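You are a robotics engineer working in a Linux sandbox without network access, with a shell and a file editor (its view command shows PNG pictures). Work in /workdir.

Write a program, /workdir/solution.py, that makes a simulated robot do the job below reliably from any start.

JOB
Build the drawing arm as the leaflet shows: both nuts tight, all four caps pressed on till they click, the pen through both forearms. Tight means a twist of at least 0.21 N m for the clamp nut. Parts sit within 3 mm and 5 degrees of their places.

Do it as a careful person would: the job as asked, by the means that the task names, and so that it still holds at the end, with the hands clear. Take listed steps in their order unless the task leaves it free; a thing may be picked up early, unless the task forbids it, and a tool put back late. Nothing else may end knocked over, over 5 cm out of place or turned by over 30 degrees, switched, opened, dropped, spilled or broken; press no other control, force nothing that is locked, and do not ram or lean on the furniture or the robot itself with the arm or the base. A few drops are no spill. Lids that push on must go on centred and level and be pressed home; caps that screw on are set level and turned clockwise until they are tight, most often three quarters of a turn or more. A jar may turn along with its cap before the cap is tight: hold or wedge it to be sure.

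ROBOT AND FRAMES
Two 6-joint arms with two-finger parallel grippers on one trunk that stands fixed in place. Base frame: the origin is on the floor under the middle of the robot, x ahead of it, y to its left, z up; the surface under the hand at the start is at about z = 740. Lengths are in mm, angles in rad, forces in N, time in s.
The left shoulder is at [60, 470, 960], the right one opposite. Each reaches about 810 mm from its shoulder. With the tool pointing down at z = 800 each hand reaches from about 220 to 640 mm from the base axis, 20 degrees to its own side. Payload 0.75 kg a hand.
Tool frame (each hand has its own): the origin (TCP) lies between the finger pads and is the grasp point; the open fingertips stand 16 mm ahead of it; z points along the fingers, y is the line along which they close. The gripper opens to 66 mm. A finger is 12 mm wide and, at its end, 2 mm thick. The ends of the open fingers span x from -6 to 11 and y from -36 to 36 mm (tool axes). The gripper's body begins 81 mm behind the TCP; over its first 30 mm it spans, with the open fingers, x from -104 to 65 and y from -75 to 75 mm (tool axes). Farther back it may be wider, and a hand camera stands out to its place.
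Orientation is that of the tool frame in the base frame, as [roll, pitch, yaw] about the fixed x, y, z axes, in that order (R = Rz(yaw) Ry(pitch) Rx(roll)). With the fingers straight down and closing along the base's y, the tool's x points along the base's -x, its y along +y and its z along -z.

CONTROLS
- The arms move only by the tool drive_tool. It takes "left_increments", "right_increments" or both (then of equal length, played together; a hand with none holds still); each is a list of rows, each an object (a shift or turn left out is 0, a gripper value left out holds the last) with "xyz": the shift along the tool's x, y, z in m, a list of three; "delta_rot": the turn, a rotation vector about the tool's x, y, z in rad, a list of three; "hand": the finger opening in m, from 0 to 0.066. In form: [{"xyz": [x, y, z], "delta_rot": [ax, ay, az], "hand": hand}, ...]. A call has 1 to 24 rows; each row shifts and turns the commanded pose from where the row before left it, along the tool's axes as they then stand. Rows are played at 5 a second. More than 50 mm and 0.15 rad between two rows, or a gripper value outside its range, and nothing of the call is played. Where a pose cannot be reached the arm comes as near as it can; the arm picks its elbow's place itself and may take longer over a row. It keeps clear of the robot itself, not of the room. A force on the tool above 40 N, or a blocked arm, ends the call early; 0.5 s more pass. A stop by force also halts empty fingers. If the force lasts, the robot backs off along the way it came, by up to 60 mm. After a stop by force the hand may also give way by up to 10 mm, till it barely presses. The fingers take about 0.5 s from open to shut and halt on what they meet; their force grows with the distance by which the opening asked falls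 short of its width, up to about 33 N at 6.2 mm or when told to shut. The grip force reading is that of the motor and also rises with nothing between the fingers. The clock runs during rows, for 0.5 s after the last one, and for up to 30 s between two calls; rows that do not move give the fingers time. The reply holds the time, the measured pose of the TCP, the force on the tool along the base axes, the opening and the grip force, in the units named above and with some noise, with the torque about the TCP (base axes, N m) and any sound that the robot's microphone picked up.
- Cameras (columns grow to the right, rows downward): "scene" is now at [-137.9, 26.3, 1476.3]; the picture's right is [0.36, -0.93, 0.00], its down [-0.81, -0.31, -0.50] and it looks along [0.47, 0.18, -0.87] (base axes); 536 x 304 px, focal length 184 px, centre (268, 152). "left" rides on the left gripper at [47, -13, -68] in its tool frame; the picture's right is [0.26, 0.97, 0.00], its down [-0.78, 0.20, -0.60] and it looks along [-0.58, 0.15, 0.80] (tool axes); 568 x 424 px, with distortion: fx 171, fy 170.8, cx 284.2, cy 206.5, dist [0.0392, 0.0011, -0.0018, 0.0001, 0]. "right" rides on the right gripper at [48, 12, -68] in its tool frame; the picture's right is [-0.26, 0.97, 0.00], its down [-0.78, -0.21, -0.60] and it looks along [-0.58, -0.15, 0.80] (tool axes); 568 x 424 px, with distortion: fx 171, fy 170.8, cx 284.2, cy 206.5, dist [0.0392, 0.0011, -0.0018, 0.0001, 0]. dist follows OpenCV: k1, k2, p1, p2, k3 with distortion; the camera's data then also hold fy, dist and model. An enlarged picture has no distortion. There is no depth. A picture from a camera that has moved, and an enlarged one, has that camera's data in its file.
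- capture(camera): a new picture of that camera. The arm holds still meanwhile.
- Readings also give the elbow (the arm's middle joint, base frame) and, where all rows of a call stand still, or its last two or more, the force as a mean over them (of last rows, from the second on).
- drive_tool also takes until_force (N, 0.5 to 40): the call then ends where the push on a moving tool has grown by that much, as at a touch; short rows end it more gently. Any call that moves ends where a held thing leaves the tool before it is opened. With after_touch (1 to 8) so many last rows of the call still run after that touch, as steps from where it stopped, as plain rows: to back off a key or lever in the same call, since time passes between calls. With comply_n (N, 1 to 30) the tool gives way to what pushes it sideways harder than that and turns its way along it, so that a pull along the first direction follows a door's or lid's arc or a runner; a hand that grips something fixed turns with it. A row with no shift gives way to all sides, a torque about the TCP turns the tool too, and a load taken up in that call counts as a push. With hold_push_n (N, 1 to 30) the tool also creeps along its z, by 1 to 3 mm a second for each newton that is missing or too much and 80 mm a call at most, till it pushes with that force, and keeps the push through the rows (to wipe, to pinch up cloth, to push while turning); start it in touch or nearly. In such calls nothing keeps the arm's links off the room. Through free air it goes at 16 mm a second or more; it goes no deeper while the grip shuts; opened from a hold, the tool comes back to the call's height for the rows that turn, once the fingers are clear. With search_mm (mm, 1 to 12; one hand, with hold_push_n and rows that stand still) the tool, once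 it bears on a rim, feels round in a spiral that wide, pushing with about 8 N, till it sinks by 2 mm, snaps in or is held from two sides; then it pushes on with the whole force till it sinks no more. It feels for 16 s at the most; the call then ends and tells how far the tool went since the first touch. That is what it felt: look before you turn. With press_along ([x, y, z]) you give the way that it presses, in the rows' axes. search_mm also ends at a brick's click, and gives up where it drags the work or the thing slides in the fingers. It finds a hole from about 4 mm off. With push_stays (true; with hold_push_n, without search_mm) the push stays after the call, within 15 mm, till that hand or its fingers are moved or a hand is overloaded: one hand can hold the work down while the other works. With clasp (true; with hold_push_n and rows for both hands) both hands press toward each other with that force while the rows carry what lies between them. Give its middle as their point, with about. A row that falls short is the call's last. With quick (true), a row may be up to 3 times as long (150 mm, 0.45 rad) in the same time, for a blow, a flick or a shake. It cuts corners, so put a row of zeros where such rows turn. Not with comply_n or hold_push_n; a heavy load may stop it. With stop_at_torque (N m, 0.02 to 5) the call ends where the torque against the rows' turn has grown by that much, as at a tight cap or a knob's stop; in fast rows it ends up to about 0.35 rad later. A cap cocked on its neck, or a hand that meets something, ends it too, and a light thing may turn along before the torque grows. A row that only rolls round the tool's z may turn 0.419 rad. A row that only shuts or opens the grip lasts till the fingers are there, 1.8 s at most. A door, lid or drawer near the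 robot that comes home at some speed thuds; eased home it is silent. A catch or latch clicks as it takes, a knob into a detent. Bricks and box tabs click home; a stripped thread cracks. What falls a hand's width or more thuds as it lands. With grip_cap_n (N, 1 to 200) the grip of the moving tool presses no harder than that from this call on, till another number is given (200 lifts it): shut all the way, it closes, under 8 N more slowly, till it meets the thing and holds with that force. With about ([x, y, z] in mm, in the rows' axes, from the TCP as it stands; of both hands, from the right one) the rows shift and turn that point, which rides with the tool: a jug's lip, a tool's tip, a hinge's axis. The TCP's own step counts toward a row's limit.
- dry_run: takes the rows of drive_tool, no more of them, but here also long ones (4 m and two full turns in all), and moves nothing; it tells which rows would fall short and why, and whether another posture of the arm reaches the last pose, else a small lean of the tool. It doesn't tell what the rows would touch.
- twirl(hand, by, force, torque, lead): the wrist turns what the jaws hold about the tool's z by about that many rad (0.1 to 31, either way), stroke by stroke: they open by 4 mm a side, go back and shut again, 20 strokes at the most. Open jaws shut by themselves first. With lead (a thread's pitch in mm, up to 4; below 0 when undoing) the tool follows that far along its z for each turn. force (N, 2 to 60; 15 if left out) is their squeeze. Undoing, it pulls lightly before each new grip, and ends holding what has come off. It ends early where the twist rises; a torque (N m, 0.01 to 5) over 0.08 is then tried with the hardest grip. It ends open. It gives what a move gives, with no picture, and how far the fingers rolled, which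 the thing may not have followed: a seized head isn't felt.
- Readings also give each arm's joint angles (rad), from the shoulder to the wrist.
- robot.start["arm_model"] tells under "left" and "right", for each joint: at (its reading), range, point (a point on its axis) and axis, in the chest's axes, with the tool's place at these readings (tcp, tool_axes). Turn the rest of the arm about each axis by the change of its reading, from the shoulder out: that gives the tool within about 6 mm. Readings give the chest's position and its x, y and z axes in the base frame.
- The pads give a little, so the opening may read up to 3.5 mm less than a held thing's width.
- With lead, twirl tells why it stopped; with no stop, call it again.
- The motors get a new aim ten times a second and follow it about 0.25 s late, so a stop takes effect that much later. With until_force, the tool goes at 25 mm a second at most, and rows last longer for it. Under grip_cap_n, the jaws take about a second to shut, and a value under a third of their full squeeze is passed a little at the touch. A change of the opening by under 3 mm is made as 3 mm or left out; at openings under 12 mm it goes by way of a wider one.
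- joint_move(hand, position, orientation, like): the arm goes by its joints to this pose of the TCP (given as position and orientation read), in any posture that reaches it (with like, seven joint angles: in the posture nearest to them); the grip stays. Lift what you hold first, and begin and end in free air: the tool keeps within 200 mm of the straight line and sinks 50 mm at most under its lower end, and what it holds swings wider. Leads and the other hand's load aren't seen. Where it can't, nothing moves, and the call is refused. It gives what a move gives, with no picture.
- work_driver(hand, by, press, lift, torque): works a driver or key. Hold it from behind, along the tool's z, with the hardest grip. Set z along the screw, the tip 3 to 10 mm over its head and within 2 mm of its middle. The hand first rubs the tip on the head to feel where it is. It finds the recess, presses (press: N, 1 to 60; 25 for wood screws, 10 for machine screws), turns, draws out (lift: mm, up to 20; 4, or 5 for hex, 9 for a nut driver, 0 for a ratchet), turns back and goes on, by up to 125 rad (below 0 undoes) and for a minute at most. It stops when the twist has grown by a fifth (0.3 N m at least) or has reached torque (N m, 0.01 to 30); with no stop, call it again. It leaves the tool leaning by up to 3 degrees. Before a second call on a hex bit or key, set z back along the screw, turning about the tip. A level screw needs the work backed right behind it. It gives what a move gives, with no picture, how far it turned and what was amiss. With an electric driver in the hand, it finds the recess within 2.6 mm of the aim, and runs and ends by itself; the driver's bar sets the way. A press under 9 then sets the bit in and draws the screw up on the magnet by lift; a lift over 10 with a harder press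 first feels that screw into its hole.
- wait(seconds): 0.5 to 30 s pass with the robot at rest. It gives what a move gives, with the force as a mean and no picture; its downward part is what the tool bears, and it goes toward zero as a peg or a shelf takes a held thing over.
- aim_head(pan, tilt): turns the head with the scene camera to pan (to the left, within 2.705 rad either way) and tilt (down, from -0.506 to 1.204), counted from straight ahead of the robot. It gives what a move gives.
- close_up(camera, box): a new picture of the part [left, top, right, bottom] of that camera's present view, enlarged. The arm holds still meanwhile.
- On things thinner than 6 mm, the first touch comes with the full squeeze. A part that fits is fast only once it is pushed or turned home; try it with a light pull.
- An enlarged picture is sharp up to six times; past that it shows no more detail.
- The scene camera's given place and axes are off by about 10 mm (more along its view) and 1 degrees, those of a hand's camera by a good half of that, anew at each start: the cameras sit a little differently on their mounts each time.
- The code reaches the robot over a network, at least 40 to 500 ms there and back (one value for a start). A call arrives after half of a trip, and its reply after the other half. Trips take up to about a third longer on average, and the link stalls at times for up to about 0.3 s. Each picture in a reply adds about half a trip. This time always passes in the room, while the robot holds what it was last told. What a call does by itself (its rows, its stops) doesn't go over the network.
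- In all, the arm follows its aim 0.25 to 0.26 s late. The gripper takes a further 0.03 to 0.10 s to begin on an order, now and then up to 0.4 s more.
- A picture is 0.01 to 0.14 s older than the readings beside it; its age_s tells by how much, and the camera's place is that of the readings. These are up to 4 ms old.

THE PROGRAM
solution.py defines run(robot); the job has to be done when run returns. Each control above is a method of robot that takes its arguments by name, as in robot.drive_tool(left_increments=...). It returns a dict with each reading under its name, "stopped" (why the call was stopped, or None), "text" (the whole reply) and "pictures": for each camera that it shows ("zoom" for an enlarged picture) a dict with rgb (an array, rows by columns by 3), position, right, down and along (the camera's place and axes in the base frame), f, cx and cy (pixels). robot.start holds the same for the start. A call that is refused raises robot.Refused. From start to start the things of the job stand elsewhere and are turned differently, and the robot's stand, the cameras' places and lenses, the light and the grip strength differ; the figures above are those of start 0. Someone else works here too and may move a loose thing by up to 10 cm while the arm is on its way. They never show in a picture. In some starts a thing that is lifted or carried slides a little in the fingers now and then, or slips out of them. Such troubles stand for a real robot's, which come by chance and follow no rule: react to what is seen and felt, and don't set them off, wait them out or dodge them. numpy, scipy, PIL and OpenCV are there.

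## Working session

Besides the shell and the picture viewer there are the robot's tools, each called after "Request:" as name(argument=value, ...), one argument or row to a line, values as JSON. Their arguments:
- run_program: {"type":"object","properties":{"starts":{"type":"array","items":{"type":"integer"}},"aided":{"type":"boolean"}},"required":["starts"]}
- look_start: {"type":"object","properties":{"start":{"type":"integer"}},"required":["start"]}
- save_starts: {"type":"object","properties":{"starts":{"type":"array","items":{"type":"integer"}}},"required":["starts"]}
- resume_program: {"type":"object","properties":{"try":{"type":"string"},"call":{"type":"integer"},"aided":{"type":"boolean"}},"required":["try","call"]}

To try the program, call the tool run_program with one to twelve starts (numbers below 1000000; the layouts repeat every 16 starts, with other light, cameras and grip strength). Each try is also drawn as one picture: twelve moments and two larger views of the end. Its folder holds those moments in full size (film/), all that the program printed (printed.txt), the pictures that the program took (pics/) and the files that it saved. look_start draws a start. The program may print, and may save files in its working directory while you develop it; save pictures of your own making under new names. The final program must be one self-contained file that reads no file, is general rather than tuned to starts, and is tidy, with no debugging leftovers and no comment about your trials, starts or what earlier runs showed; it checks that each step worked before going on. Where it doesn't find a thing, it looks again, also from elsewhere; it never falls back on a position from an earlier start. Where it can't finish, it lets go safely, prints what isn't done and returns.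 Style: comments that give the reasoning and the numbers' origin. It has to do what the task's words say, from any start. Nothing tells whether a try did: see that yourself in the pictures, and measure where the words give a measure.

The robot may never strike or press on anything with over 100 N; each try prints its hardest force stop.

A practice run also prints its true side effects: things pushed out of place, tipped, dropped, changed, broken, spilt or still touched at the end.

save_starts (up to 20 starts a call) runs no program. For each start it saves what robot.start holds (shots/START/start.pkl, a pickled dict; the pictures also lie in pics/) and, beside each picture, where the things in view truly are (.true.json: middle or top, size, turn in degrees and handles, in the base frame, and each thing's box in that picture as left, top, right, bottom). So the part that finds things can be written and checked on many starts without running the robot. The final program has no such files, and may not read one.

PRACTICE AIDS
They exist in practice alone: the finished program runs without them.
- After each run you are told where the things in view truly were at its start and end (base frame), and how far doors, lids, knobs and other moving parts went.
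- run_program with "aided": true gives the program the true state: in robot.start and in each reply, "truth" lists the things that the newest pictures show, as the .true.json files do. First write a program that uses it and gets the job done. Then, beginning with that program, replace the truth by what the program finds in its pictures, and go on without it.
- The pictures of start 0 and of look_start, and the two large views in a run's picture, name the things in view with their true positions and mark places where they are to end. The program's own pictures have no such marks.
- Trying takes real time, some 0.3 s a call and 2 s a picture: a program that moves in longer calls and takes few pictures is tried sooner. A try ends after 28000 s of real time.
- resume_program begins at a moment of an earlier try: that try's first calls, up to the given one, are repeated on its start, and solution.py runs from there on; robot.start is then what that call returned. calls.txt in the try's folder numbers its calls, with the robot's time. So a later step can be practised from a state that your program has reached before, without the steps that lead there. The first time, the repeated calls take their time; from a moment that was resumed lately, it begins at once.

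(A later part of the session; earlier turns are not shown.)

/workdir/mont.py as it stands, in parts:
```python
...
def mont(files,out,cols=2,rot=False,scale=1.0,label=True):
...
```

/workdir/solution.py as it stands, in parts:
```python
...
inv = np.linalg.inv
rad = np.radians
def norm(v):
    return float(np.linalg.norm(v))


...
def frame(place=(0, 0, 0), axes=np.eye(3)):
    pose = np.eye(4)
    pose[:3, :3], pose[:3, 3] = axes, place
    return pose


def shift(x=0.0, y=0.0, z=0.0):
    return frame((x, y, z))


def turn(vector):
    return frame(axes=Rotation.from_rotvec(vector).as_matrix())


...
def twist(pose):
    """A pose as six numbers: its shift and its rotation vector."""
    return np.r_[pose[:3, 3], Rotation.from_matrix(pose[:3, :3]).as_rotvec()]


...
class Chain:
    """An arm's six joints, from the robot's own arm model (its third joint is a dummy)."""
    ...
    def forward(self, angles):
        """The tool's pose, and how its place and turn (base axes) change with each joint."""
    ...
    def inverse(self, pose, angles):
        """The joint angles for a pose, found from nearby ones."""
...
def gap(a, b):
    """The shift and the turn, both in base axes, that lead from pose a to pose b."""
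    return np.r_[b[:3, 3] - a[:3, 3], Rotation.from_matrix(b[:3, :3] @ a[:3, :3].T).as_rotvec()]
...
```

```bash
cd /workdir; cat lib1.py | sed -n '150,252p'; cat lib0.py; cat m_parts.py; cat solution.py | tail -15; cat mont.py last.sh
```

```text
        """The edge samples that face the eye: points, tangents, and whether each is on the outline."""
        point, tangent, face1, face2 = np.split(self.edges[:, :12], 4, axis=1)
        rounding = self.edges[:, 12:]
        sight = unit(eye - point)
        front1, front2 = (face1 * sight).sum(1) > 0.03, (face2 * sight).sum(1) > 0.03
        outline = front1 ^ front2
        middle = unit(face1 + face2)
        across = unit(np.cross(tangent, sight))
        flip = np.where((across * middle).sum(1, keepdims=True) < 0, -1, 1)
        # A rounded edge shows where the line of sight grazes it, or else at its middle.
        point = point - rounding * (face1 + face2 - np.where(outline[:, None], across * flip, middle))
        keep = front1 | front2
        points, tangents, outlines = [point[keep]], [(tangent * flip)[keep]], [outline[keep]]
        for x, y, radius, z0, z1 in self.cylinders:
            off = eye[:2] - [x, y]
            n = int((z1 - z0) / self.spacing)
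            if norm(off) > radius and n > 1:
                for side in (1, -1):
                    angle = np.arctan2(off[1], off[0]) + side * np.arccos(radius / norm(off))
                    height = z0 + (np.arange(n) + 0.5) / n * (z1 - z0)
                    points.append(np.c_[np.full((n, 2), [x, y] + radius * np.array([np.cos(angle), np.sin(angle)])),
                                        height])
                    tangents.append(np.tile(side * Z, (n, 1)))
                    outlines.append(np.ones(n, bool))
        point, tangent, outline = np.vstack(points), np.vstack(tangents), np.concatenate(outlines)
        keep = ~self.hides(point, eye, -0.45)
        return point[keep], tangent[keep], outline[keep]
class Chain:
    """An arm's six joints, from the robot's own arm model (its third joint is a dummy)."""

    def __init__(self, model, chest):
        used = [0, 1, 3, 4, 5, 6]
        self.zero = np.array(model['at'])[used]
        self.range = np.array(model['range'])[used]
        self.points = at(chest, np.array(model['point'])[used])
        self.axes = unit(np.array(model['axis'])[used] @ chest[:3, :3].T)
        self.tool = chest @ frame(model['tcp'], Rotation.from_matrix(np.array(model['tool_axes']).T).as_matrix())
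        self.shoulder = self.points[1]
        self.hand_length = norm(self.tool[:3, 3] - self.points[4])

    def forward(self, angles):
        """The tool's pose, and how its place and turn (base axes) change with each joint."""
        pose, points, axes = np.eye(4), [], []
        turns = Rotation.from_rotvec(self.axes * (angles - self.zero)[:, None]).as_matrix()
        for point, axis, spin in zip(self.points, self.axes, turns):
            points.append(at(pose, point))
            axes.append(pose[:3, :3] @ axis)
            pose = pose @ frame(point - spin @ point, spin)
        pose = pose @ self.tool
        return pose, np.hstack([np.cross(axes, pose[:3, 3] - points), axes]).T

    def inverse(self, pose, angles):
        """The joint angles for a pose, found from nearby ones."""
        scale = np.array([1, 1, 1, 200, 200, 200])
        for _ in range(40):
            now, jacobian = self.forward(angles)
            miss = gap(now, pose) * scale
            if norm(miss) < 0.005:
                break
            jacobian = jacobian * scale[:, None]
            step = np.linalg.solve(jacobian.T @ jacobian + np.eye(6), jacobian.T @ miss)
            angles = angles + step / max(1, np.abs(step).max() / 0.3)
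        return angles


def gap(a, b):
    """The shift and the turn, both in base axes, that lead from pose a to pose b."""
    return np.r_[b[:3, 3] - a[:3, 3], Rotation.from_matrix(b[:3, :3] @ a[:3, :3].T).as_rotvec()]
import pickle
np.set_printoptions(suppress=True,linewidth=200)
def rp(r,h): return frame(r[h+'_position'],Rotation.from_euler('xyz',r[h+'_orientation']).as_matrix())
def rows(a,b,n=None):
    out=[];g=gap(a,b);p=a
    n=n or int(max(norm(g[:3])/45,norm(g[3:])/.14))+1
    for k in range(1,n+1):
        q=frame(a[:3,3]+g[:3]*k/n,turn(g[3:]*k/n)[:3,:3]@a[:3,:3]); t=twist(inv(p)@q); p=q
        out.append(dict(xyz=list(t[:3]/1000),delta_rot=list(t[3:])))
    return out
D=frame(axes=np.diag([-1.,1,-1]))
class Arm:
    def __init__(s,robot,h):
        s.robot=robot;s.h=h;s.r=robot.start;s.ch=Chain(s.r['arm_model'][h],shift(0,0,960));s.cmd=rp(s.r,h)
        s.lo=np.array([-3,-2,-10,-3,-2,-3.])*1e-3; s.hi=np.array([3,36,4,3,9,3.])*1e-3
    def q(s): return s.ch.inverse(rp(s.r,s.h),np.array(s.r[s.h+'_joint angles'])[[0,1,3,4,5,6]])
    def play(s,poses,hand=None,**kw):
        R=[];p=s.cmd
        for t in poses: R+=rows(p,t);p=t
        if hand is not None: R[0]['hand']=hand/1000
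        s.r=s.robot.drive_tool(**{s.h+'_increments':R},**kw); s.cmd=p
        if s.r['stopped']: print(s.r['stopped']); s.cmd=rp(s.r,s.h)
    def step(s,T,relax=True):
        q=s.q(); qt=s.ch.inverse(T,q); d=qt-q
        move=np.abs(d)>np.array([.25,.3,.4,.6,.6,1.5])*1e-3
        mid=(s.lo+s.hi)/2
        qc=np.where(move,qt-np.where(d>0,s.lo,s.hi),q-mid)
        A=s.ch.forward(qc)[0]
        s.play([A,A,A]+([s.ch.forward(np.where(move,qt,q)-mid)[0]] if relax else []))
        q2=s.q(); e=q2-qc; went=(q2-q)*np.sign(d)>0.3e-3
        for j in np.flatnonzero(move):
            edge=s.lo if d[j]>0 else s.hi
            new=e[j] if went[j] else e[j]-np.sign(d[j])*1e-3
            edge[j]+=(new-edge[j])*(0.7 if went[j] else 1)
        return d,q2-q
import numpy as np, cv2, json, pickle
from scipy.spatial.transform import Rotation as Rot
D=np.diag([-1.,1,-1])
def Rz(a): return Rot.from_euler('z',a).as_matrix()
def Ry(a): return Rot.from_euler('y',a).as_matrix()
def Rx(a): return Rot.from_euler('x',a).as_matrix()
def pose(r,h):
    return np.array(r[h+'_position'],float), Rot.from_euler('xyz',r[h+'_orientation']).as_matrix()
def rows_to(p0,R0,p1,R1,hand=None,step=45,rs=0.14):
    rv=Rot.from_matrix(R0.T@R1).as_rotvec()
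    n=int(max(1,np.ceil(np.linalg.norm(p1-p0)/step),np.ceil(np.linalg.norm(rv)/rs)))
    rows=[];R=R0
    for i in range(n):
        d={'xyz':list(R.T@(p1-p0)/n/1000),'delta_rot':list(rv/n)}
        if hand is not None:d['hand']=hand/1000
        rows.append(d);R=R@Rot.from_rotvec(rv/n).as_matrix()
    return rows
def proj(c,P):
    d=np.array(P)-c['position']
    x,y,z=d@c['right'],d@c['down'],d@c['along']
    x/=z;y/=z
    if 'dist' in c:
        r2=x*x+y*y;k=1+c['dist'][0]*r2+c['dist'][1]*r2*r2
        x*=k;y*=k
    return c['cx']+c['f']*x,c['cy']+c['f']*y,z
class Rig:
    def __init__(s,robot):
        s.robot=robot; s.r=robot.start
        s.cmd={h:pose(s.r,h) for h in('left','right')}
        s.mount={}; s.log=[]
        for h in s.cmd:
            c=robot.start['pictures'][h]; p,R=s.cmd[h]
            s.mount[h]={k:(R.T@(c[k]-p) if k=='position' else R.T@c[k] if k in('right','down','along') else c[k]) for k in c if k!='rgb'}
    def cam(s,h):
        p,R=pose(s.r,h); c=dict(s.mount[h]); c['position']=p+R@c['position']
        for k in('right','down','along'): c[k]=R@c[k]
        return c
    def go(s,h,p,R,hand=None,still=0,step=45,**kw):
        p=np.array(p,float)
        rows=rows_to(*s.cmd[h],p,R,hand,step)+[{}]*still
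        while rows:
            s.r=s.robot.drive_tool(**{h+'_increments':rows[:24]},**kw); rows=rows[24:]
            if s.r['stopped']:
                print('STOP',s.r['stopped']); s.cmd[h]=pose(s.r,h); return False
        s.cmd[h]=(p,R)
        return True
    def zoom(s,h,P,w,tag=''):
        c=s.cam(h) if h!='scene' else s.scene
        u,v,z=proj(c,P); a=w/z*c['f']/2
        W,H=(568,424) if h!='scene' else (536,304)
        b=a*H/W
        u=np.clip(u,a,W-a); v=np.clip(v,b,H-b)
        box=[int(max(0,u-a)),int(max(0,v-b)),int(min(W,u+a)),int(min(H,v+b))]
        o=s.robot.close_up(camera=h,box=box)
        s.log.append(dict(tag=tag,cam=h,box=box,pic=o['pictures']['zoom'],truth=o.get('truth'),read={k:v for k,v in s.r.items() if k not in('pictures','text','truth')}))
        return o
    def save(s):
        pickle.dump(s.log,open('log.pkl','wb'))
from dev import *
L=pickle.load(open('runs/005_start12/log.pkl','rb'))
ims=[]
def do(make,items,fixed=(),spread=(20,20,20,.04,.04,.04)):
    dims=defaults(make); views=[View(L[k]['pic']) for k,p in items]
    sh=make(**dims)
    poses=[coarse(v,sh,p) for v,(k,p) in zip(views,items)]
    print(make.__name__,end=': ')
    dims,poses=refine(make,dims,views,poses,[d for d in dims if d not in fixed],reaches=(6,6,4,4,3,3,2,2),spread=spread)
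    for v,p in zip(views,poses): ims.append(draw(v,[(make(**dims),p)]))
def bar(h=57.3,r=4.5): 
    return Shape(1).box((-9,9),(-70,70),(0,8),0.4).rim(0,h,8,r,hole=True).rim(0,-h,8,r,hole=True)
def orange(l=105,r0=9,r1=11,h0=4.1,h1=6.2,w=7,t=10):
    return Shape(1).box((5,l-5),(-w,w),(0,t),0.8).cylinder(0,0,r0,0,t,.3).cylinder(l,0,r1,0,t,.3).rim(0,0,t,h0,hole=True).rim(l,0,t,h1,hole=True)
def blue(l=105,r0=9,r1=11,h0=4.1,h1=6.2,w=7,t=10,fx=80,fr=2.5,fl=40):
    return orange(l,r0,r1,h0,h1,w,t).cylinder(fx,0,fr,-fl,0)
def nut(r=14,h=14,hr=4.3): return Shape(1).cylinder(0,0,r,0,h).rim(0,0,h,hr,hole=True)
def ring(r=9,h=10,hr=4.1): return Shape(1).cylinder(0,0,r,0,h,.4).rim(0,0,h,hr,hole=True)
def rcap(r=7.5,h=11.5,s=8): return Shape(1).cylinder(0,0,r,0,h).rim(0,0,s,r)
def gcap(r=9,h=11.5,s=8): return Shape(1).cylinder(0,0,r,0,h).rim(0,0,s,r)
def servo(h=36,b0=16,b1=27,sx=-10,cr=7.5,ch=38,q=3.5,qh=52,pr=3,ph=59,tr=2,ro=1):
    s=Shape(1).box((-20,20),(-10,10),(0,h),ro).cylinder(sx,0,cr,h,ch).box((-q,q),(-q,q),(ch,qh),0,flat(sx,0,0,np.pi/4)).cylinder(sx,0,pr,qh,ph).rim(sx,0,60,tr)
    for z in (b0,b1):
        s.line((-19,10,z),(19,10,z),Y,Y).line((-19,-10,z),(19,-10,z),-Y,-Y).line((20,-9,z),(20,9,z),X,X).line((-20,-9,z),(-20,9,z),-X,-X)
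    return s
def upper(l=65,b=9,bh=14,t=8,w=9,pr=3.5,ph=35,q=4,tr=2.5):
    return Shape(1).box((-b,b),(-b,b),(0,bh),.3).box((b,l),(-w,w),(0,t),.6).cylinder(l,0,w,0,t).cylinder(l,0,pr,t,ph).rim(l,0,36,tr).line((-q,-q,bh),(q,-q,bh),Z,Y).line((-q,q,bh),(q,q,bh),Z,-Y).line((-q,-q,bh),(-q,q,bh),Z,X).line((q,-q,bh),(q,q,bh),Z,-X)
def pen(r=5.5,w=16,h=38,hr=6.5): return Shape(1).cylinder(0,0,r,h,105,1.5).box((-w,w),(-w,w),(0,h),.8).rim(0,0,h,hr,hole=True)
q=-np.pi/2
do(bar,[(7,flat(525,-340,758)),(9,flat(525,-340,758))])
do(orange,[(8,flat(445,-300.5,758,q)),(9,flat(445,-300.5,758,q))],fixed=['l'])
do(blue,[(22,flat(515,284.5,790,q)),(23,flat(515,284.5,790,q))],fixed=['l'])
do(nut,[(11,flat(445,-470,750)),(12,flat(445,-470,750))],fixed=['r'])
do(ring,[(13,flat(370,-400,750))],fixed=['r','h'])
do(rcap,[(14,flat(305,-400,750))],fixed=['r'])
do(gcap,[(25,flat(312,37,750))],fixed=['r'])
do(servo,[(15,flat(282,-295,750,rad(156))),(16,flat(282,-295,750,rad(156))),(17,flat(282,-295,750,rad(156)))],fixed=['ro'])
do(upper,[(20,flat(380,279.5,750,q)),(21,flat(380,279.5,750,q))],fixed=['l'])
do(pen,[(10,flat(525,-470,750))],fixed=['r'])
mont(ims[:9],'v/a.png',3); mont(ims[9:],'v/b.png',3)
        q2=s.q(); e=q2-qc; went=(q2-q)*np.sign(d)>0.3e-3
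        for j in np.flatnonzero(move):
            edge=s.lo if d[j]>0 else s.hi
            new=e[j] if went[j] else e[j]-np.sign(d[j])*1e-3
            edge[j]+=(new-edge[j])*(0.7 if went[j] else 1)
        return d,q2-q

def run(robot):
    h='right'; a=Arm(robot,h); P=shift(480,-120,860)@D
    a.play([P]); q0=a.ch.inverse(P,a.q()); out=[]
    sc=np.array([1,2,1.5,1,1,1])
    for k in list(np.arange(0,25,.5))+list(np.arange(25,-8,-.5)):
        qc=q0+sc*k*1e-3; a.play([a.ch.forward(qc)[0]])
        out.append(np.r_[a.r['clock'],qc-q0,a.q()-q0,a.r[h+'_contact_force']])
    np.save('st.npy',np.array(out))
import sys, cv2, numpy as np
def mont(files,out,cols=2,rot=False,scale=1.0,label=True):
    ims=[cv2.imread(f) if isinstance(f,str) else f for f in files]
    if rot: ims=[cv2.rotate(i,cv2.ROTATE_180) for i in ims]
    if scale!=1: ims=[cv2.resize(i,None,fx=scale,fy=scale,interpolation=cv2.INTER_CUBIC if scale>1 else cv2.INTER_AREA) for i in ims]
    h=max(i.shape[0] for i in ims); w=max(i.shape[1] for i in ims)
    rows=(len(ims)+cols-1)//cols
    M=np.zeros((rows*h,cols*w,3),np.uint8)
    for k,i in enumerate(ims):
        y,x=(k//cols)*h,(k%cols)*w
        M[y:y+i.shape[0],x:x+i.shape[1]]=i
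        if label and isinstance(files[k],str):
            cv2.putText(M,files[k].split('/')[-1][:-4],(x+3,y+12),0,0.45,(0,255,255),1)
    cv2.imwrite(out,M)
if __name__=='__main__':
    import argparse
    a=argparse.ArgumentParser(); a.add_argument('out'); a.add_argument('files',nargs='+'); a.add_argument('-c',type=int,default=2); a.add_argument('-r',action='store_true'); a.add_argument('-s',type=float,default=1)
    a=a.parse_args(); mont(a.files,a.out,a.c,a.r,a.s)
#!/bin/bash
# newest run dir (optionally for a start)
ls -d /workdir/runs/*_start${1:-*} | sort | tail -1
```

View /workdir/start0/pics/000_scene.png

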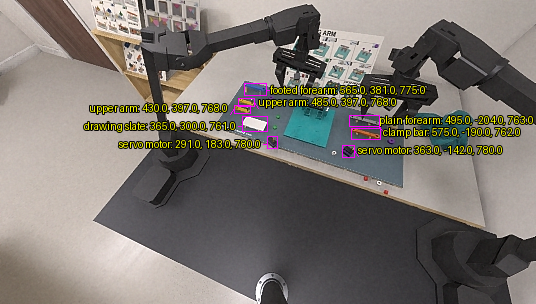

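```bash
cd /workdir; ls runs; ls runs/006_start12 runs/006_start12/pics | head -80; python3 -c "
import pickle
L=pickle.load(open('runs/006_start12/log.pkl','rb'))
for i,l in enumerate(L): print(i,l['tag'],l['cam'],l['box'],round(l['pic']['f']), l['read'][l['cam']+'_opening'] if l['cam']!='scene' else '')
"; ls v
```

```text
002_start1
003_start0
004_start0
005_start12
006_start12
007_start10
007_start12
007_start5
008_start12
009_start12
runs/006_start12:
calls.txt
film
film.png
log.pkl
pics
printed.txt
solution.py

runs/006_start12/pics:
000_left.json
000_left.png
000_right.json
000_right.png
000_scene.json
000_scene.png
004_zoom.json
004_zoom.png
010_zoom.json
010_zoom.png
016_zoom.json
016_zoom.png
021_zoom.json
021_zoom.png
025_zoom.json
025_zoom.png
028_zoom.json
028_zoom.png
032_zoom.json
032_zoom.png
035_zoom.json
035_zoom.png
037_zoom.json
037_zoom.png
040_zoom.json
040_zoom.png
045_zoom.json
045_zoom.png
051_zoom.json
051_zoom.png
055_zoom.json
055_zoom.png
058_zoom.json
058_zoom.png
061_zoom.json
061_zoom.png
065_zoom.json
065_zoom.png
067_zoom.json
067_zoom.png
069_zoom.json
069_zoom.png
075_zoom.json
075_zoom.png
081_zoom.json
081_zoom.png
084_zoom.json
084_zoom.png
088_zoom.json
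088_zoom.png
091_zoom.json
091_zoom.png
094_zoom.json
094_zoom.png
097_zoom.json
097_zoom.png
099_zoom.json
099_zoom.png
106_zoom.json
106_zoom.png
110_zoom.json
110_zoom.png
115_zoom.json
115_zoom.png
117_zoom.json
117_zoom.png
124_zoom.json
124_zoom.png
129_zoom.json
129_zoom.png
0 start right [209, 79, 393, 217] 534 65.9
1 wait right [208, 79, 392, 216] 534 65.9
2 ax0 8 right [203, 73, 391, 213] 523 65.9
3 ax0 16 right [199, 62, 392, 206] 510 65.9
4 ax0 8 right [203, 69, 404, 219] 490 65.9
5 ax0 0 right [206, 82, 407, 231] 491 65.9
6 ax0 -8 right [211, 91, 405, 236] 505 65.9
7 ax0 -16 right [214, 100, 404, 242] 514 65.9
8 ax0 -8 right [211, 94, 398, 233] 526 65.9
9 ax0 0 right [208, 82, 391, 218] 537 65.9
10 ax1 8 right [202, 80, 386, 217] 534 65.9
11 ax1 16 right [195, 82, 377, 218] 540 65.9
12 ax1 8 right [199, 84, 389, 226] 517 65.9
13 ax1 0 right [205, 85, 403, 233] 496 65.9
14 ax1 -8 right [212, 82, 412, 232] 490 65.9
15 ax1 -16 right [220, 81, 421, 231] 490 65.9
16 ax1 -8 right [217, 79, 412, 225] 504 65.9
17 ax1 0 right [209, 78, 394, 217] 530 65.9
18 ax2 8 right [211, 79, 392, 214] 543 65.9
19 ax2 16 right [213, 80, 391, 212] 552 65.9
20 ax2 8 right [209, 77, 388, 211] 549 65.9
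21 ax2 0 right [207, 76, 389, 213] 538 65.9
22 ax2 -8 right [204, 76, 393, 218] 519 65.9
23 ax2 -16 right [201, 77, 397, 224] 500 65.9
24 ax2 -8 right [205, 80, 400, 226] 503 65.9
25 ax2 0 right [208, 81, 399, 223] 516 65.9
26 rot0 6 right [197, 87, 393, 233] 502 65.9
27 rot0 0 right [208, 78, 392, 216] 534 65.9
28 rot0 -6 right [217, 75, 406, 216] 522 65.9
29 rot0 0 right [206, 83, 405, 232] 492 65.9
30 rot1 6 right [212, 92, 391, 226] 547 65.9
31 rot1 0 right [207, 83, 406, 232] 492 65.9
32 rot1 -6 right [202, 69, 407, 223] 479 65.9
33 rot1 0 right [208, 79, 392, 217] 534 65.9
34 rot2 6 right [207, 81, 391, 218] 534 65.9
35 rot2 0 right [207, 80, 393, 218] 529 65.9
36 rot2 -6 right [207, 79, 394, 218] 526 65.9
37 rot2 0 right [207, 81, 392, 219] 531 65.9
a.png
b.png
c.pngTraceback (most recent call last):
  File "<string>", line 4, in <module>
    for i,l in enumerate(L): print(i,l['tag'],l['cam'],l['box'],round(l['pic']['f']), l['read'][l['cam']+'_opening'] if l['cam']!='scene' else '')
                                              ~^^^^^^^
KeyError: 'cam'
```

```bash
cd /workdir; python3 -c "
import pickle
L=pickle.load(open('runs/006_start12/log.pkl','rb'))
for i,l in enumerate(L[38:],38): print(i,l['tag'],list(l.keys()),l.get('box'),round(l['pic']['f']))
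from mont import mont
import cv2
ims=[cv2.rotate(l['pic']['rgb'][...,::-1].copy(),cv2.ROTATE_180) if l['tag'].startswith('finger') else l['pic']['rgb'][...,::-1].copy() for l in L[38:]]
mont(ims[:9],'v/a.png',3)
"
```

```text
38 finger 66 ['tag', 'pic', 'read'] None 298
39 finger 45 ['tag', 'pic', 'read'] None 298
40 finger 25 ['tag', 'pic', 'read'] None 298
41 finger 10 ['tag', 'pic', 'read'] None 298
42 finger 0 ['tag', 'pic', 'read'] None 298
43 side 0 ['tag', 'cam', 'box', 'pic', 'truth', 'read'] [171, 194, 342, 322] 570
44 side 0.8 ['tag', 'cam', 'box', 'pic', 'truth', 'read'] [170, 194, 341, 321] 574
45 side 1.57 ['tag', 'cam', 'box', 'pic', 'truth', 'read'] [170, 193, 341, 321] 570
46 pre ['tag', 'cam', 'box', 'pic', 'truth', 'read'] [204, 86, 368, 209] 597
47 pre ['tag', 'cam', 'box', 'pic', 'truth', 'read'] [194, 120, 373, 253] 546
48 after ['tag', 'cam', 'box', 'pic', 'truth', 'read'] [157, 0, 527, 276] 273
```

View /workdir/v/a.png

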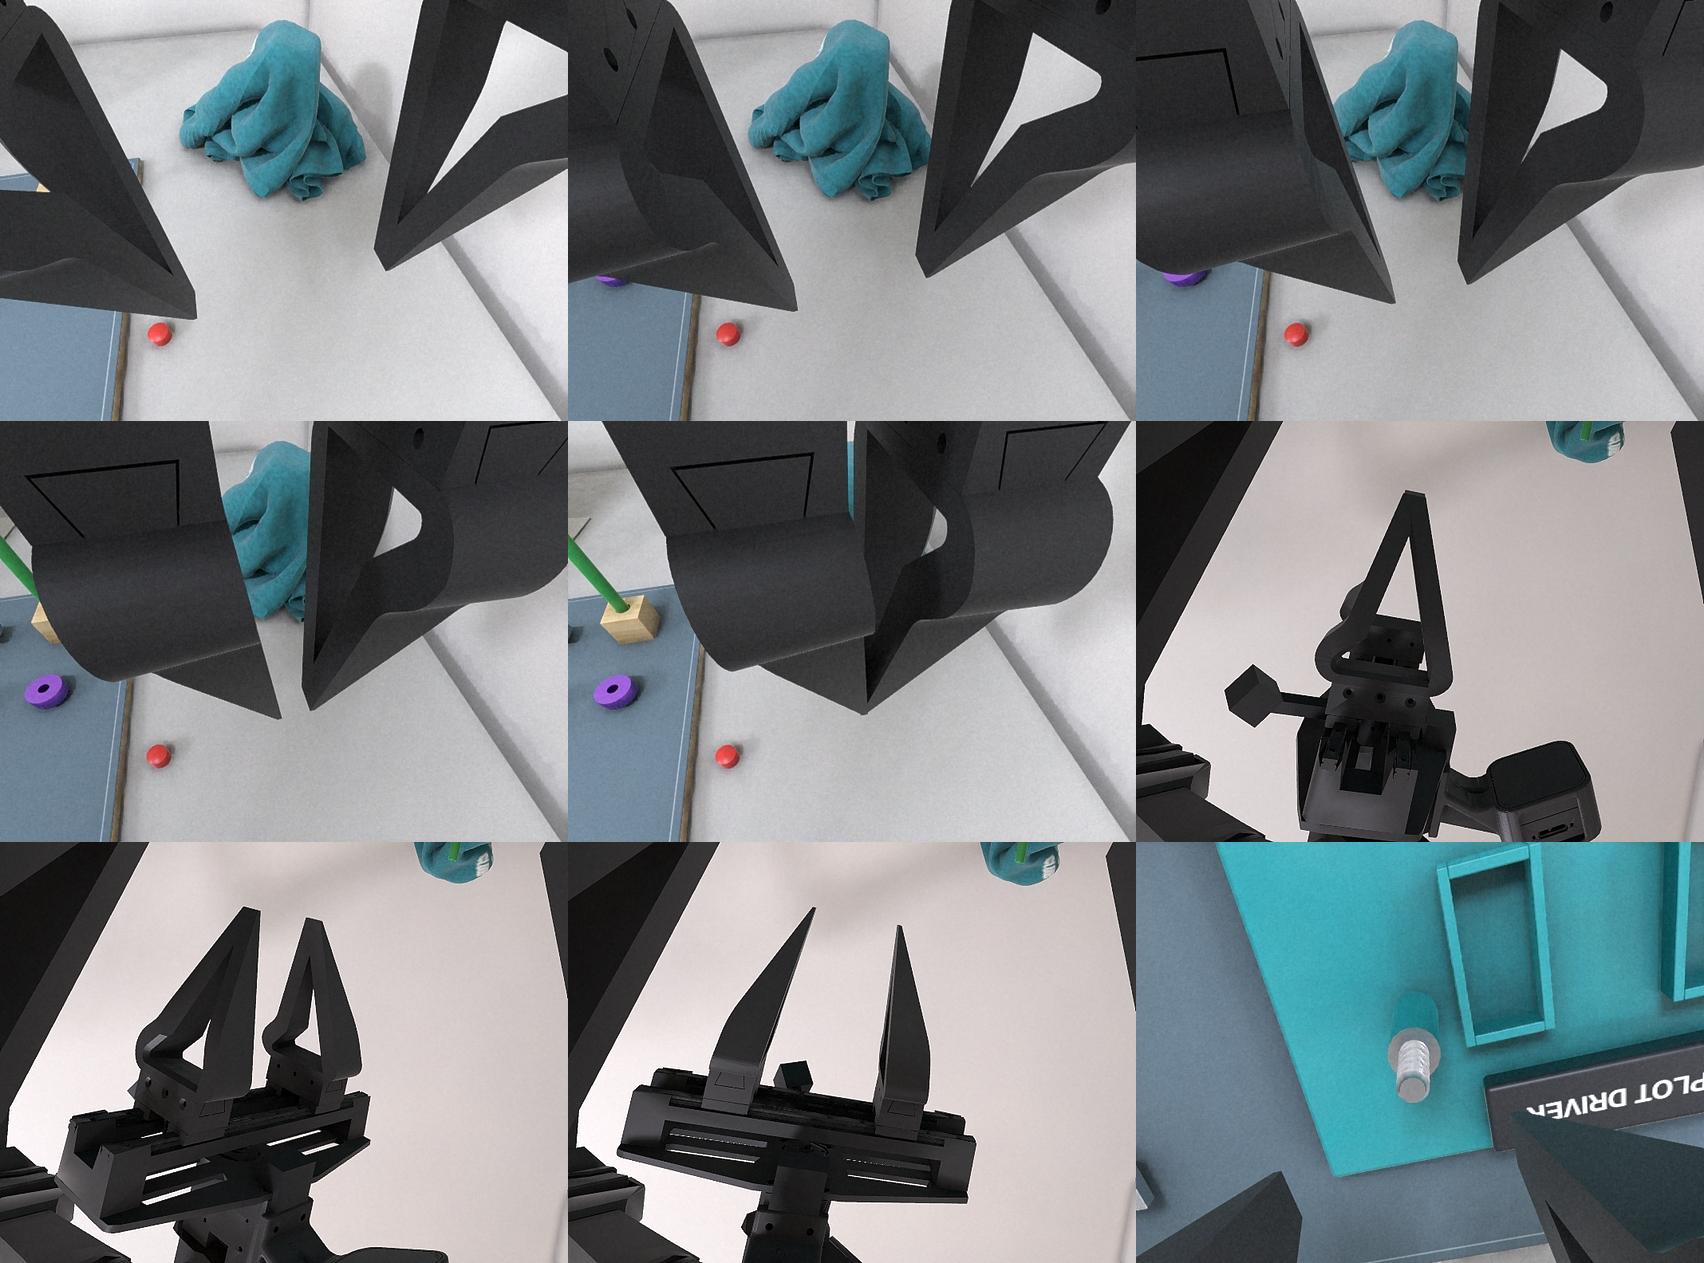

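```bash
cd /workdir; cat plot.py; python3 -c "
import numpy as np
np.set_printoptions(suppress=True,linewidth=200,precision=1)
d=np.load('runs/009_start12/st.npy')
print(d.shape)
for r in d[::2]: print(round(r[0],1), r[1]*1e3, r[7:13]*1e3, r[13:])
"; python3 -c "
import pickle
s=pickle.load(open('/workdir/shots/0/start.pkl','rb'))
print({k:v for k,v in s.items() if k not in ('pictures','text','truth')})
"
```

```text
import cv2,numpy as np
def plot(series,w=600,h=400,title=''):
    im=np.full((h,w,3),255,np.uint8)
    xs=np.concatenate([s[0] for s in series]);ys=np.concatenate([s[1] for s in series])
    x0,x1,y0,y1=xs.min(),xs.max()+1e-9,ys.min(),ys.max()+1e-9
    for k,(x,y) in enumerate(series):
        p=np.c_[20+(x-x0)/(x1-x0)*(w-40),h-20-(y-y0)/(y1-y0)*(h-40)].astype(np.int32)
        c=[(255,0,0),(0,0,255),(0,150,0),(0,0,0),(200,0,200),(0,150,200)][k%6]
        cv2.polylines(im,[p],False,c,1,cv2.LINE_AA)
        for q in p: cv2.circle(im,tuple(int(v) for v in q),2,c,-1)
    cv2.putText(im,f'{title} x {x0:.1f}..{x1:.1f} y {y0:.1f}..{y1:.1f}',(5,14),0,.5,(0,0,0),1)
    return im
(116, 16)
3.3 0.0 [-5.   1.8 -0.3 -2.6  5.8 -2.8] [-9.2 -7.2 -0.1]
5.3 1.0000000000000009 [-2.8  1.5 -0.1 -3.9  4.3 -0.3] [-4.3 -3.6  1. ]
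7.2 2.0000000000000018 [-1.7  5.5 -3.8 -3.5  7.6  0.7] [2.1 1.3 2. ]
9.1 3.0000000000000027 [-0.4  6.  -0.2 -3.7  6.4  2. ] [1.4 1.1 2.3]
11.0 4.0000000000000036 [ 0.5  7.   2.8 -4.   5.2  3. ] [2.9 2.6 2.1]
12.9 5.000000000000004 [ 1.3 11.1  4.8  1.6 10.2  4.3] [0.  0.  3.1]
14.8 6.000000000000005 [ 2.  11.   7.1  0.3  6.5  5.4] [-0.2 -0.7  1.8]
16.8 7.000000000000006 [ 3.1 13.   8.4  0.8  6.7  6.3] [-1.  -2.1  1.4]
18.7 8.000000000000007 [ 3.4 18.4  9.3  5.8 10.8  7.2] [-6.3 -4.9  0.7]
20.6 9.000000000000007 [ 3.4 19.7  9.   7.1 11.4  6.9] [-6.  -5.7  0.4]
22.5 10.000000000000009 [ 4.1 20.3  9.1  7.1 10.6  6.6] [2.6 0.2 2.8]
24.4 11.00000000000001 [ 4.8 29.9  4.7  6.6 21.7  9.1] [-6.4 -5.6  0. ]
26.4 12.00000000000001 [ 5.8 30.5  9.4  5.1 17.7 10.4] [3.3 2.2 1.3]
28.3 13.00000000000001 [ 6.9 32.1 12.5  6.3 17.3 11.1] [-3.4 -2.6  1. ]
30.2 14.000000000000012 [ 7.4 31.7 14.2  6.3 16.  11.6] [2.2 0.6 1.5]
32.1 15.000000000000014 [ 8.6 34.8 13.7 10.8 22.9 13.4] [-1.5 -1.3  1.1]
34.0 16.000000000000014 [ 8.1 34.7 19.3 12.4 16.1 12.5] [3.3 2.3 2.2]
36.0 17.000000000000014 [10.4 35.8 23.  12.3 14.1 14.7] [3.1 2.  2.9]
37.9 18.000000000000014 [11.  38.4 23.4 15.5 19.1 16.2] [-0.9 -1.7  1.5]
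39.8 19.000000000000018 [11.2 40.9 21.5 16.9 20.  16. ] [0.7 0.4 1.9]
41.7 20.000000000000018 [12.6 40.5 29.9 15.5 13.3 17.6] [2.4 2.  3.4]
43.6 21.000000000000018 [13.5 51.4 18.3 16.  29.5 19.8] [-5.8 -5.3  0.6]
45.6 22.00000000000002 [14.5 50.9 24.6 15.5 23.  20.9] [2.2 2.1 1.4]
47.5 23.00000000000002 [15.6 51.7 28.  16.3 19.5 21.7] [2.  2.2 1.5]
49.4 24.00000000000002 [15.9 51.6 29.2 20.4 22.9 21.8] [-1.  -0.7  2.1]
51.3 25.00000000000002 [17.8 52.2 34.1 18.9 20.  22.9] [2.9 1.2 2.9]
53.2 24.00000000000002 [17.5 52.5 35.8 20.9 21.8 22.8] [-4.7 -5.2  1.3]
55.2 23.00000000000002 [17.8 53.8 30.9 20.7 28.1 23.2] [-8.4 -8.   0.5]
57.1 22.00000000000002 [18.3 54.7 29.2 19.2 27.6 22.1] [-5.  -4.8 -0.3]
59.0 21.000000000000018 [18.1 55.2 23.3 19.5 30.  23.1] [-3.5 -2.1  0.2]
60.9 20.000000000000018 [17.5 56.2 18.8 15.5 26.3 22.7] [0.2 0.4 1. ]
62.9 19.000000000000018 [16.9 54.9 20.8 16.4 23.5 23. ] [-5.8 -5.  -1.2]
64.8 18.000000000000014 [16.8 53.7 26.6 15.2 13.2 21.3] [5.1 5.5 0.1]
66.7 17.000000000000014 [15.9 55.3 20.5 15.  20.5 21.5] [-5.4 -4.3 -0.6]
68.6 16.000000000000014 [14.9 54.7 18.1 14.9 23.5 20.6] [-4.7 -5.1 -1.8]
70.5 15.000000000000014 [13.7 55.5 14.8 14.8 23.3 18.5] [-0.1  0.9 -1.2]
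72.5 14.000000000000012 [13.  52.6 18.4 11.2 16.  14. ] [-0.5  1.  -2.1]
74.4 13.00000000000001 [12.9 53.6  9.4  9.8 22.5 14.3] [-4.9 -3.4 -1. ]
76.4 12.00000000000001 [12.1 53.7  9.   7.1 19.7 14.3] [ 2.6  1.9 -0.9]
78.3 11.00000000000001 [11.1 53.5  9.9  6.5 14.1 11.6] [ 7.5  7.6 -1.2]
80.2 10.000000000000009 [10.7 51.5 12.2  6.5 13.8 11.2] [-1.9 -1.3 -2.7]
82.2 9.000000000000007 [ 8.5 52.5  6.8  7.7 16.9  6.8] [ 4.6  3.5 -0.9]
84.3 8.000000000000007 [ 7.6 50.9  4.2  6.6 16.9  6.4] [ 2.2  2.4 -2.5]
86.2 7.000000000000006 [ 5.2 49.9  4.5  7.3 15.4  3.8] [-2.8 -2.  -3.4]
88.1 6.000000000000005 [ 5.8 48.9  4.8  1.8 11.5  3.8] [ 3.4  1.9 -2.3]
90.0 5.000000000000004 [ 5.  48.8 -1.7  3.3 16.7  2.6] [-1.8 -1.2 -3. ]
91.9 4.0000000000000036 [ 5.4 48.7 -4.2 -2.5 12.5  5.8] [ 1.  -0.3 -3.6]
94.1 3.0000000000000027 [ 4.2 47.2 -9.8 -1.  18.2  4.3] [ 4.   2.6 -2.7]
96.0 2.0000000000000018 [ 2.8 45.5 -5.3 -3.4  8.2  1.5] [ 9.6  8.8 -0.7]
97.9 1.0000000000000009 [ 2.2 45.2 -6.8 -2.2 11.5  0.5] [ 1.2  1.1 -2.8]
99.9 0.0 [ 2.3 38.6 -5.3 -6.3  5.6 -0.2] [ 8.3  8.2 -2.7]
101.8 -1.0000000000000009 [ 2.1 37.3 -7.6 -7.   8.5 -0.1] [-2.1  0.  -3.1]
103.7 -2.0000000000000018 [ 0.7 32.2 -4.8 -6.7  0.1 -1.4] [10.3  8.7 -1.5]
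105.6 -3.0000000000000027 [-0.1 30.7 -5.1 -6.8  1.8 -2.2] [-1.2  0.  -4.2]
107.8 -4.0000000000000036 [ -1.6  30.2 -13.3 -10.1   6.8  -5. ] [ 1.7  2.5 -3.2]
109.7 -5.000000000000004 [ -2.4  26.4 -11.6 -10.4  -2.6  -4.5] [ 9.9  8.9 -2.5]
111.6 -6.000000000000005 [ -2.6  26.3 -15.8 -10.4   1.7  -4.7] [-1.4 -1.3 -3.5]
113.5 -7.000000000000006 [ -3.6  25.5 -21.4 -14.    7.1  -6.9] [ 3.2  3.5 -1.8]
{'stopped': None, 'clock': 0.0, 'left_position': [332.0, 123.6, 1049.1], 'left_orientation': [3.131, -0.007, -3.141], 'left_contact_force': [0.4, 0.3, 0.5], 'left_moment': [-0.04, 0.0, 0.01], 'left_opening': 65.9, 'left_grip_force': 0.0, 'left_joint angles': [0.906, 0.293, 0.0, 1.216, 0.0, 1.646, 0.904], 'left_elbow': [149.1, 357.0, 1229.9], 'right_position': [267.0, -113.3, 1083.9], 'right_orientation': [-3.131, -0.005, 3.141], 'right_contact_force': [0.3, 0.2, 0.3], 'right_moment': [0.0, 0.0, 0.01], 'right_opening': 65.9, 'right_grip_force': 0.0, 'right_joint angles': [1.045, 0.199, 0.0, 1.236, 0.0, 1.721, 1.044], 'right_elbow': [119.0, -368.0, 1242.0], 'chest position': [0.1, -0.1, 960.0], 'chest axes': [[1.0, 0.0, 0.0], [0.0, 1.0, 0.0], [0.0, 0.0, 1.0]], 'head pan, tilt': [0.365, 1.049], 'arm_model': {'left': {'at': [0.9053, 0.29304, 0.0, 1.2158, -0.0007, 1.64672, 0.90356], 'range': [[-3.05433, 3.05433], [-1.81514, 1.22173], [0.0, 0.0], [0.03491, 3.10669], [-3.05433, 3.05433], [-1.8326, 2.19911], [-3.05433, 3.05433]], 'point': [[60.0, 470.0, -48.0], [60.0, 470.0, 0.0], [60.0, 470.0, 0.0], [148.7, 357.0, 270.0], [271.9, 200.0, 282.4], [333.6, 121.5, 288.6], [332.7, 122.6, 183.9]], 'axis': [[0.0, 0.0, -1.0], [0.7866, 0.6174, 0.0], [0.0, 0.0, 0.0], [0.7866, 0.6174, 0.0], [-0.6162, 0.7851, -0.062], [0.7866, 0.6175, 0.0007], [0.008, -0.0113, 0.9999]], 'slides': [False, False, False,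 False, False, False, False], 'tcp': [332.0, 123.7, 88.9], 'tool_axes': [[-1.0, 0.0008, 0.0072], [0.0009, 0.9999, 0.0113], [-0.0072, 0.0113, -0.9999]]}, 'right': {'at': [1.0451, 0.19809, 0.0, 1.23482, -0.00017, 1.72002, 1.04371], 'range': [[-3.05433, 3.05433], [-1.81514, 1.22173], [0.0, 0.0], [0.03491, 3.10669], [-3.05433, 3.05433], [-1.8326, 2.19911], [-3.05433, 3.05433]], 'point': [[60.0, -470.0, -48.1], [60.0, -470.0, 0.0], [60.0, -470.0, 0.0], [118.9, -368.4, 282.4], [218.3, -197.1, 309.9], [268.1, -111.4, 323.6], [267.5, -112.4, 218.9]], 'axis': [[0.0, 0.0, 1.0], [-0.865, 0.5018, 0.0], [0.0, 0.0, 0.0], [-0.865, 0.5018, 0.0], [0.4971, 0.8568, 0.1374], [-0.8649, 0.5019, -0.0002], [-0.0055, -0.01, -0.9999]], 'slides': [False, False, False, False, False, False, False], 'tcp': [267.0, -113.4, 123.9], 'tool_axes': [[-1.0, -0.0005, 0.0048], [-0.0005, 1.0, -0.01], [-0.0048, -0.01, -0.9999]]}}}
```

```bash
cd /workdir; cat > build.py <<'E'
import sys,glob
# build.py [extra files]: src/*.py (+ a test main) -> solution.py
parts=sorted(glob.glob('src/*.py'))+sys.argv[1:]
open('solution.py','w').write('\n\n'.join(open(p).read().strip('\n')+'\n' for p in parts))
E
mkdir -p t; cat > t/ilc.py <<'E'
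np.set_printoptions(suppress=True,linewidth=200,precision=1)
def rp(r,h): return frame(r[h+'_position'],Rotation.from_euler('xyz',r[h+'_orientation']).as_matrix())
def rows(a,b,n=None):
    out=[];g=gap(a,b);p=a
    n=n or int(max(norm(g[:3])/45,norm(g[3:])/.14))+1
    for k in range(1,n+1):
        q=frame(a[:3,3]+g[:3]*k/n,turn(g[3:]*k/n)[:3,:3]@a[:3,:3]); t=twist(inv(p)@q); p=q
        out.append(dict(xyz=list(t[:3]/1000),delta_rot=list(t[3:])))
    return out
D=frame(axes=np.diag([-1.,1,-1]))
def moved(p,g): return frame(p[:3,3]+g[:3],turn(g[3:])[:3,:3]@p[:3,:3])
class A:
    def __init__(s,robot,h):
        s.robot=robot;s.h=h;s.r=robot.start;s.ch=Chain(s.r['arm_model'][h],shift(0,0,960));s.cmd=rp(s.r,h)
    def p(s): return rp(s.r,s.h)
    def q(s): return s.ch.inverse(s.p(),np.array(s.r[s.h+'_joint angles'])[[0,1,3,4,5,6]])
    def play(s,poses,hand=None,**kw):
        R=[];p=s.cmd
        for t in poses: R+=rows(p,t);p=t
        if hand is not None: R[0]['hand']=hand/1000
        s.r=s.robot.drive_tool(**{s.h+'_increments':R},**kw); s.cmd=p
        if s.r['stopped']: print(s.r['stopped']); s.cmd=rp(s.r,s.h)
def run(robot):
    a=A(robot,'right')
    az=np.arctan2(350,500)
    for T in (shift(450,-130,880)@D, shift(560,-100,880)@turn(Z*az)@turn(Y*-rad(35))@D):
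        a.play([T]); q=a.q(); C=T.copy()
        up=a.ch.inverse(shift(z=25)@T,q)-a.ch.inverse(T,q)
        print('up',up*1e3)
        pre=np.where(up<0,-1,1)*np.maximum(np.abs(up),[.015,.06,.03,.02,.02,.02])
        for k in range(14):
            qc=a.ch.inverse(C,q)
            P=[a.ch.forward(qc+pre*f)[0] for f in (1,1,1,.6,.3,.1,0,0)]
            a.play(P)
            g=gap(a.p(),T); print(k,np.round(g[:3],2),g[3:]*1e3,(a.q()-qc)*1e3,a.r['right_contact_force'])
            if k>=5: C=moved(C,g)
        for k in range(1,9):
            a.play([shift(z=-2*k)@C]); g=gap(a.p(),shift(z=-2*k)@T);print('down',2*k,g[:3],g[3:]*1e3,a.r['right_contact_force'])
        a.play([shift(z=30)@C])
        for k in range(3):
            a.play(P); g=gap(a.p(),T);print('hover',g[:3],g[3:]*1e3)
            a.play([shift(z=-5)@C,shift(z=-10)@C]); g=gap(a.p(),shift(z=-10)@T);print('down10',g[:3],g[3:]*1e3)
            a.r=robot.wait(seconds=3); g=gap(a.p(),shift(z=-10)@T);print('wait',g[:3],g[3:]*1e3)
E
python3 build.py t/ilc.py
```

```text
(no output)
```

Request:
run_program(
  starts=[12],
)

```text
start 12: the program ran to its end; ended at 135 s after 66 calls; force stops 0; side effects: none; picture: runs/010_start12/film.png
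truly, at the start (base frame, mm): drawing slate middle [315.0, 150.0, 761.0], turned -90.0 degrees; servo motor middle [408.0, 54.0, 780.0], turned -128.0 degrees; upper arm middle [435.0, 247.0, 768.0], turned -90.0 degrees; spacer ring middle [265.0, -250.0, 755.0], turned 60.0 degrees; footed forearm middle [515.0, 231.0, 775.0], turned -90.0 degrees; servo motor middle [282.0, -295.0, 780.0], turned 66.0 degrees; upper arm middle [380.0, 247.0, 768.0], turned -90.0 degrees; spacer ring middle [370.0, -400.0, 755.0], turned -90.0 degrees; plain forearm middle [445.0, -354.0, 763.0], turned -90.0 degrees; clamp bar middle [525.0, -340.0, 762.0], turned -90.0 degrees; felt pen middle [524.0, -470.0, 802.0], turned -90.0 degrees; shaft cap middle [312.0, 37.0, 756.0], turned 130.0 degrees; elbow cap middle [305.0, -400.0, 756.0], turned -90.0 degrees; clamp nut middle [497.0, 64.0, 757.0], turned -64.0 degrees; elbow cap middle [374.0, -558.0, 746.0], turned 37.0 degrees; clamp nut middle [445.0, -470.0, 757.0], turned -90.0 degrees
truly, at the end (base frame, mm): drawing slate middle [315.0, 150.0, 761.0], turned -90.0 degrees; servo motor middle [408.0, 54.0, 780.0], turned -128.0 degrees; upper arm middle [435.0, 247.0, 768.0], turned -90.0 degrees; spacer ring middle [265.0, -250.0, 755.0], turned 60.0 degrees; footed forearm middle [515.0, 231.0, 775.0], turned -90.0 degrees; servo motor middle [282.0, -295.0, 780.0], turned 66.0 degrees; upper arm middle [380.0, 247.0, 768.0], turned -90.0 degrees; spacer ring middle [370.0, -400.0, 755.0], turned -90.0 degrees; plain forearm middle [445.0, -354.0, 763.0], turned -90.0 degrees; clamp bar middle [525.0, -340.0, 762.0], turned -90.0 degrees; felt pen middle [524.0, -470.0, 802.0], turned -90.0 degrees; shaft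 cap middle [312.0, 37.0, 756.0], turned 130.0 degrees; elbow cap middle [305.0, -400.0, 756.0], turned -90.0 degrees; clamp nut middle [497.0, 64.0, 757.0], turned -64.0 degrees; clamp nut middle [445.0, -470.0, 757.0], turned -90.0 degrees; drawing arm leaflet middle [725.0, -125.0, 873.0], turned -96.0 degrees
[1.8, 0.0, 2.3]
down 16 [ 0.  -1.4 -0.6] [-1.6 -5.  -7.6] [1.2, 1.0, 2.2]
hover [0.2 0.2 0.1] [-0.6  0.   0.6]
down10 [ 0.2 -0.3 -0.4] [-0.6  0.   0.6]
wait [ 0.6 -0.2  1.1] [ 1.6 -2.   0.6]
hover [ 0.   0.1 -0.5] [-1.6 -4.  -3.6]
down10 [ 0.  -0.3 -0.3] [ 0.6 -5.  -3.6]
wait [ 0.7 -0.1  0.9] [ 0.6 -7.  -4.6]
hover [0.6 0.5 0.2] [ 1.6 -2.  -0.4]
down10 [ 0.4 -0.1 -0.4] [ 1.6 -2.  -0.4]
wait [1.  0.2 0.6] [ 1.6 -4.  -0.4]
up [  0.  -33.  -29.4   3.1  62.4  -3.7]
0 [ 0.2 -0.8 -2.1] [-1.9  4.9 -3.9] [ 1.1 -3.9  1.7  0.7 -3.  -3.7] [1.0, 0.4, 3.2]
1 [ 0.5 -0.7 -2.7] [-0.6  5.9 -2.8] [ 2.1 -5.7  2.8 -4.1 -2.2  1.1] [0.9, 1.5, 4.0]
2 [ 0.1 -0.3 -1.6] [-0.5 -0.2 -5.2] [ -0.7  -2.   -2.    7.3   3.7 -10.8] [0.3, 0.9, 2.3]
3 [ 0.3 -0.8 -1.1] [ 0.8 -1.7 -7.1] [ -0.1  -0.1  -4.6   8.6   6.3 -13.1] [-0.1, 0.2, 3.7]
4 [ 0.7 -0.8 -2.5] [ 1.9  5.2 -3.7] [ 2.8 -5.   1.4 -6.2  0.6  1.8] [0.9, 1.4, 3.5]
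5 [ 0.2 -0.3 -2. ] [-2.3  1.  -4.8] [ -0.8  -3.7   0.4   7.9   1.  -10.6] [0.7, 1.1, 2.6]
6 [ 0.3 -0.7  0.5] [-1.1 -0.6  1.2] [ 0.5 -2.4  0.   7.1 -0.1 -7.1] [1.0, 1.2, 3.2]
7 [-0.5 -0.1  0.5] [ 6.6 -0.  -4.1] [  0.9   1.4  -6.8   3.4   6.9 -10.1] [0.2, 0.7, 2.5]
8 [-0.1 -0.1 -0.9] [-6.9  7.6  4.2] [ 1.6 -3.3  2.8 -1.4 -8.  -1.2] [2.0, 1.2, 3.2]
9 [ 0.  -0.5  0.1] [-2.3 -7.6 -1.2] [  0.   -0.4  -4.2  11.9   0.6 -11.2] [0.8, 0.0, 2.5]
10 [1.  1.1 1.4] [8.  0.9 1. ] [ 1.9 -1.7  1.7 -1.8  0.3 -1.2] [-1.0, -1.4, 2.1]
11 [-1.1 -0.5 -1.1] [-5.5 -0.1 -1.1] [ -0.2  -0.6  -3.    8.6   0.4 -10.2] [1.4, 1.7, 2.6]
12 [ 0.8 -0.2  0.8] [ 3.9 -3.2  4. ] [ 2.3  0.7 -4.6  0.2  5.8  1.6] [-1.2, -0.9, 2.0]
13 [-0.7  0.  -1.7] [-0.7  3.3 -7. ] [  0.3  -1.1  -6.2   7.5   5.8 -12.7] [1.2, 1.2, 3.0]
down 2 [-1.1  0.8  0.2] [-1.6  1.5  4.8] [1.5, 1.8, 3.5]
down 4 [-0.9  1.4  0.5] [-0.4  1.1  7.4] [0.7, 1.0, 2.7]
down 6 [-0.9  1.2  0.9] [0.3 0.4 7.5] [-1.1, 0.4, 1.6]
down 8 [-1.3  1.2  0.6] [-0.8  2.   7.5] [-1.0, -0.1, 2.9]
down 10 [-1.   1.3 -0.1] [-0.8  2.   7.5] [1.7, 0.9, 2.8]
down 12 [-0.6  1.4  1.2] [ 1.3 -1.3  7.4] [-1.0, -0.3, 2.0]
down 14 [-1.   1.3 -0.6] [-0.9  1.9  9.4] [1.7, 1.0, 3.0]
down 16 [-0.5  1.6  0.2] [-0.9  1.9  9.4] [0.5, 0.1, 2.3]
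hover [-0.5 -0.7 -1.6] [-2.1  3.6 -1.6]
down10 [-0.8  0.  -0.4] [-2.1  2.4  4.9]
wait [-0.5  0.7  1. ] [-1.   0.7  4.8]
hover [-0.7  0.5 -0.3] [ 3.   2.3 -1.2]
down10 [-0.9  1.  -0.5] [2.3 1.8 5.2]
wait [-0.7  1.5  2.1] [ 4.6 -1.5  5.2]
hover [-1.3 -0.7 -1. ] [-5.2  5.1 -0.8]
down10 [-1.6  1.1  0. ] [1.2 3.4 9.2]
wait [-1.1  1.4  1.7] [1.  0.9 8. ]
```

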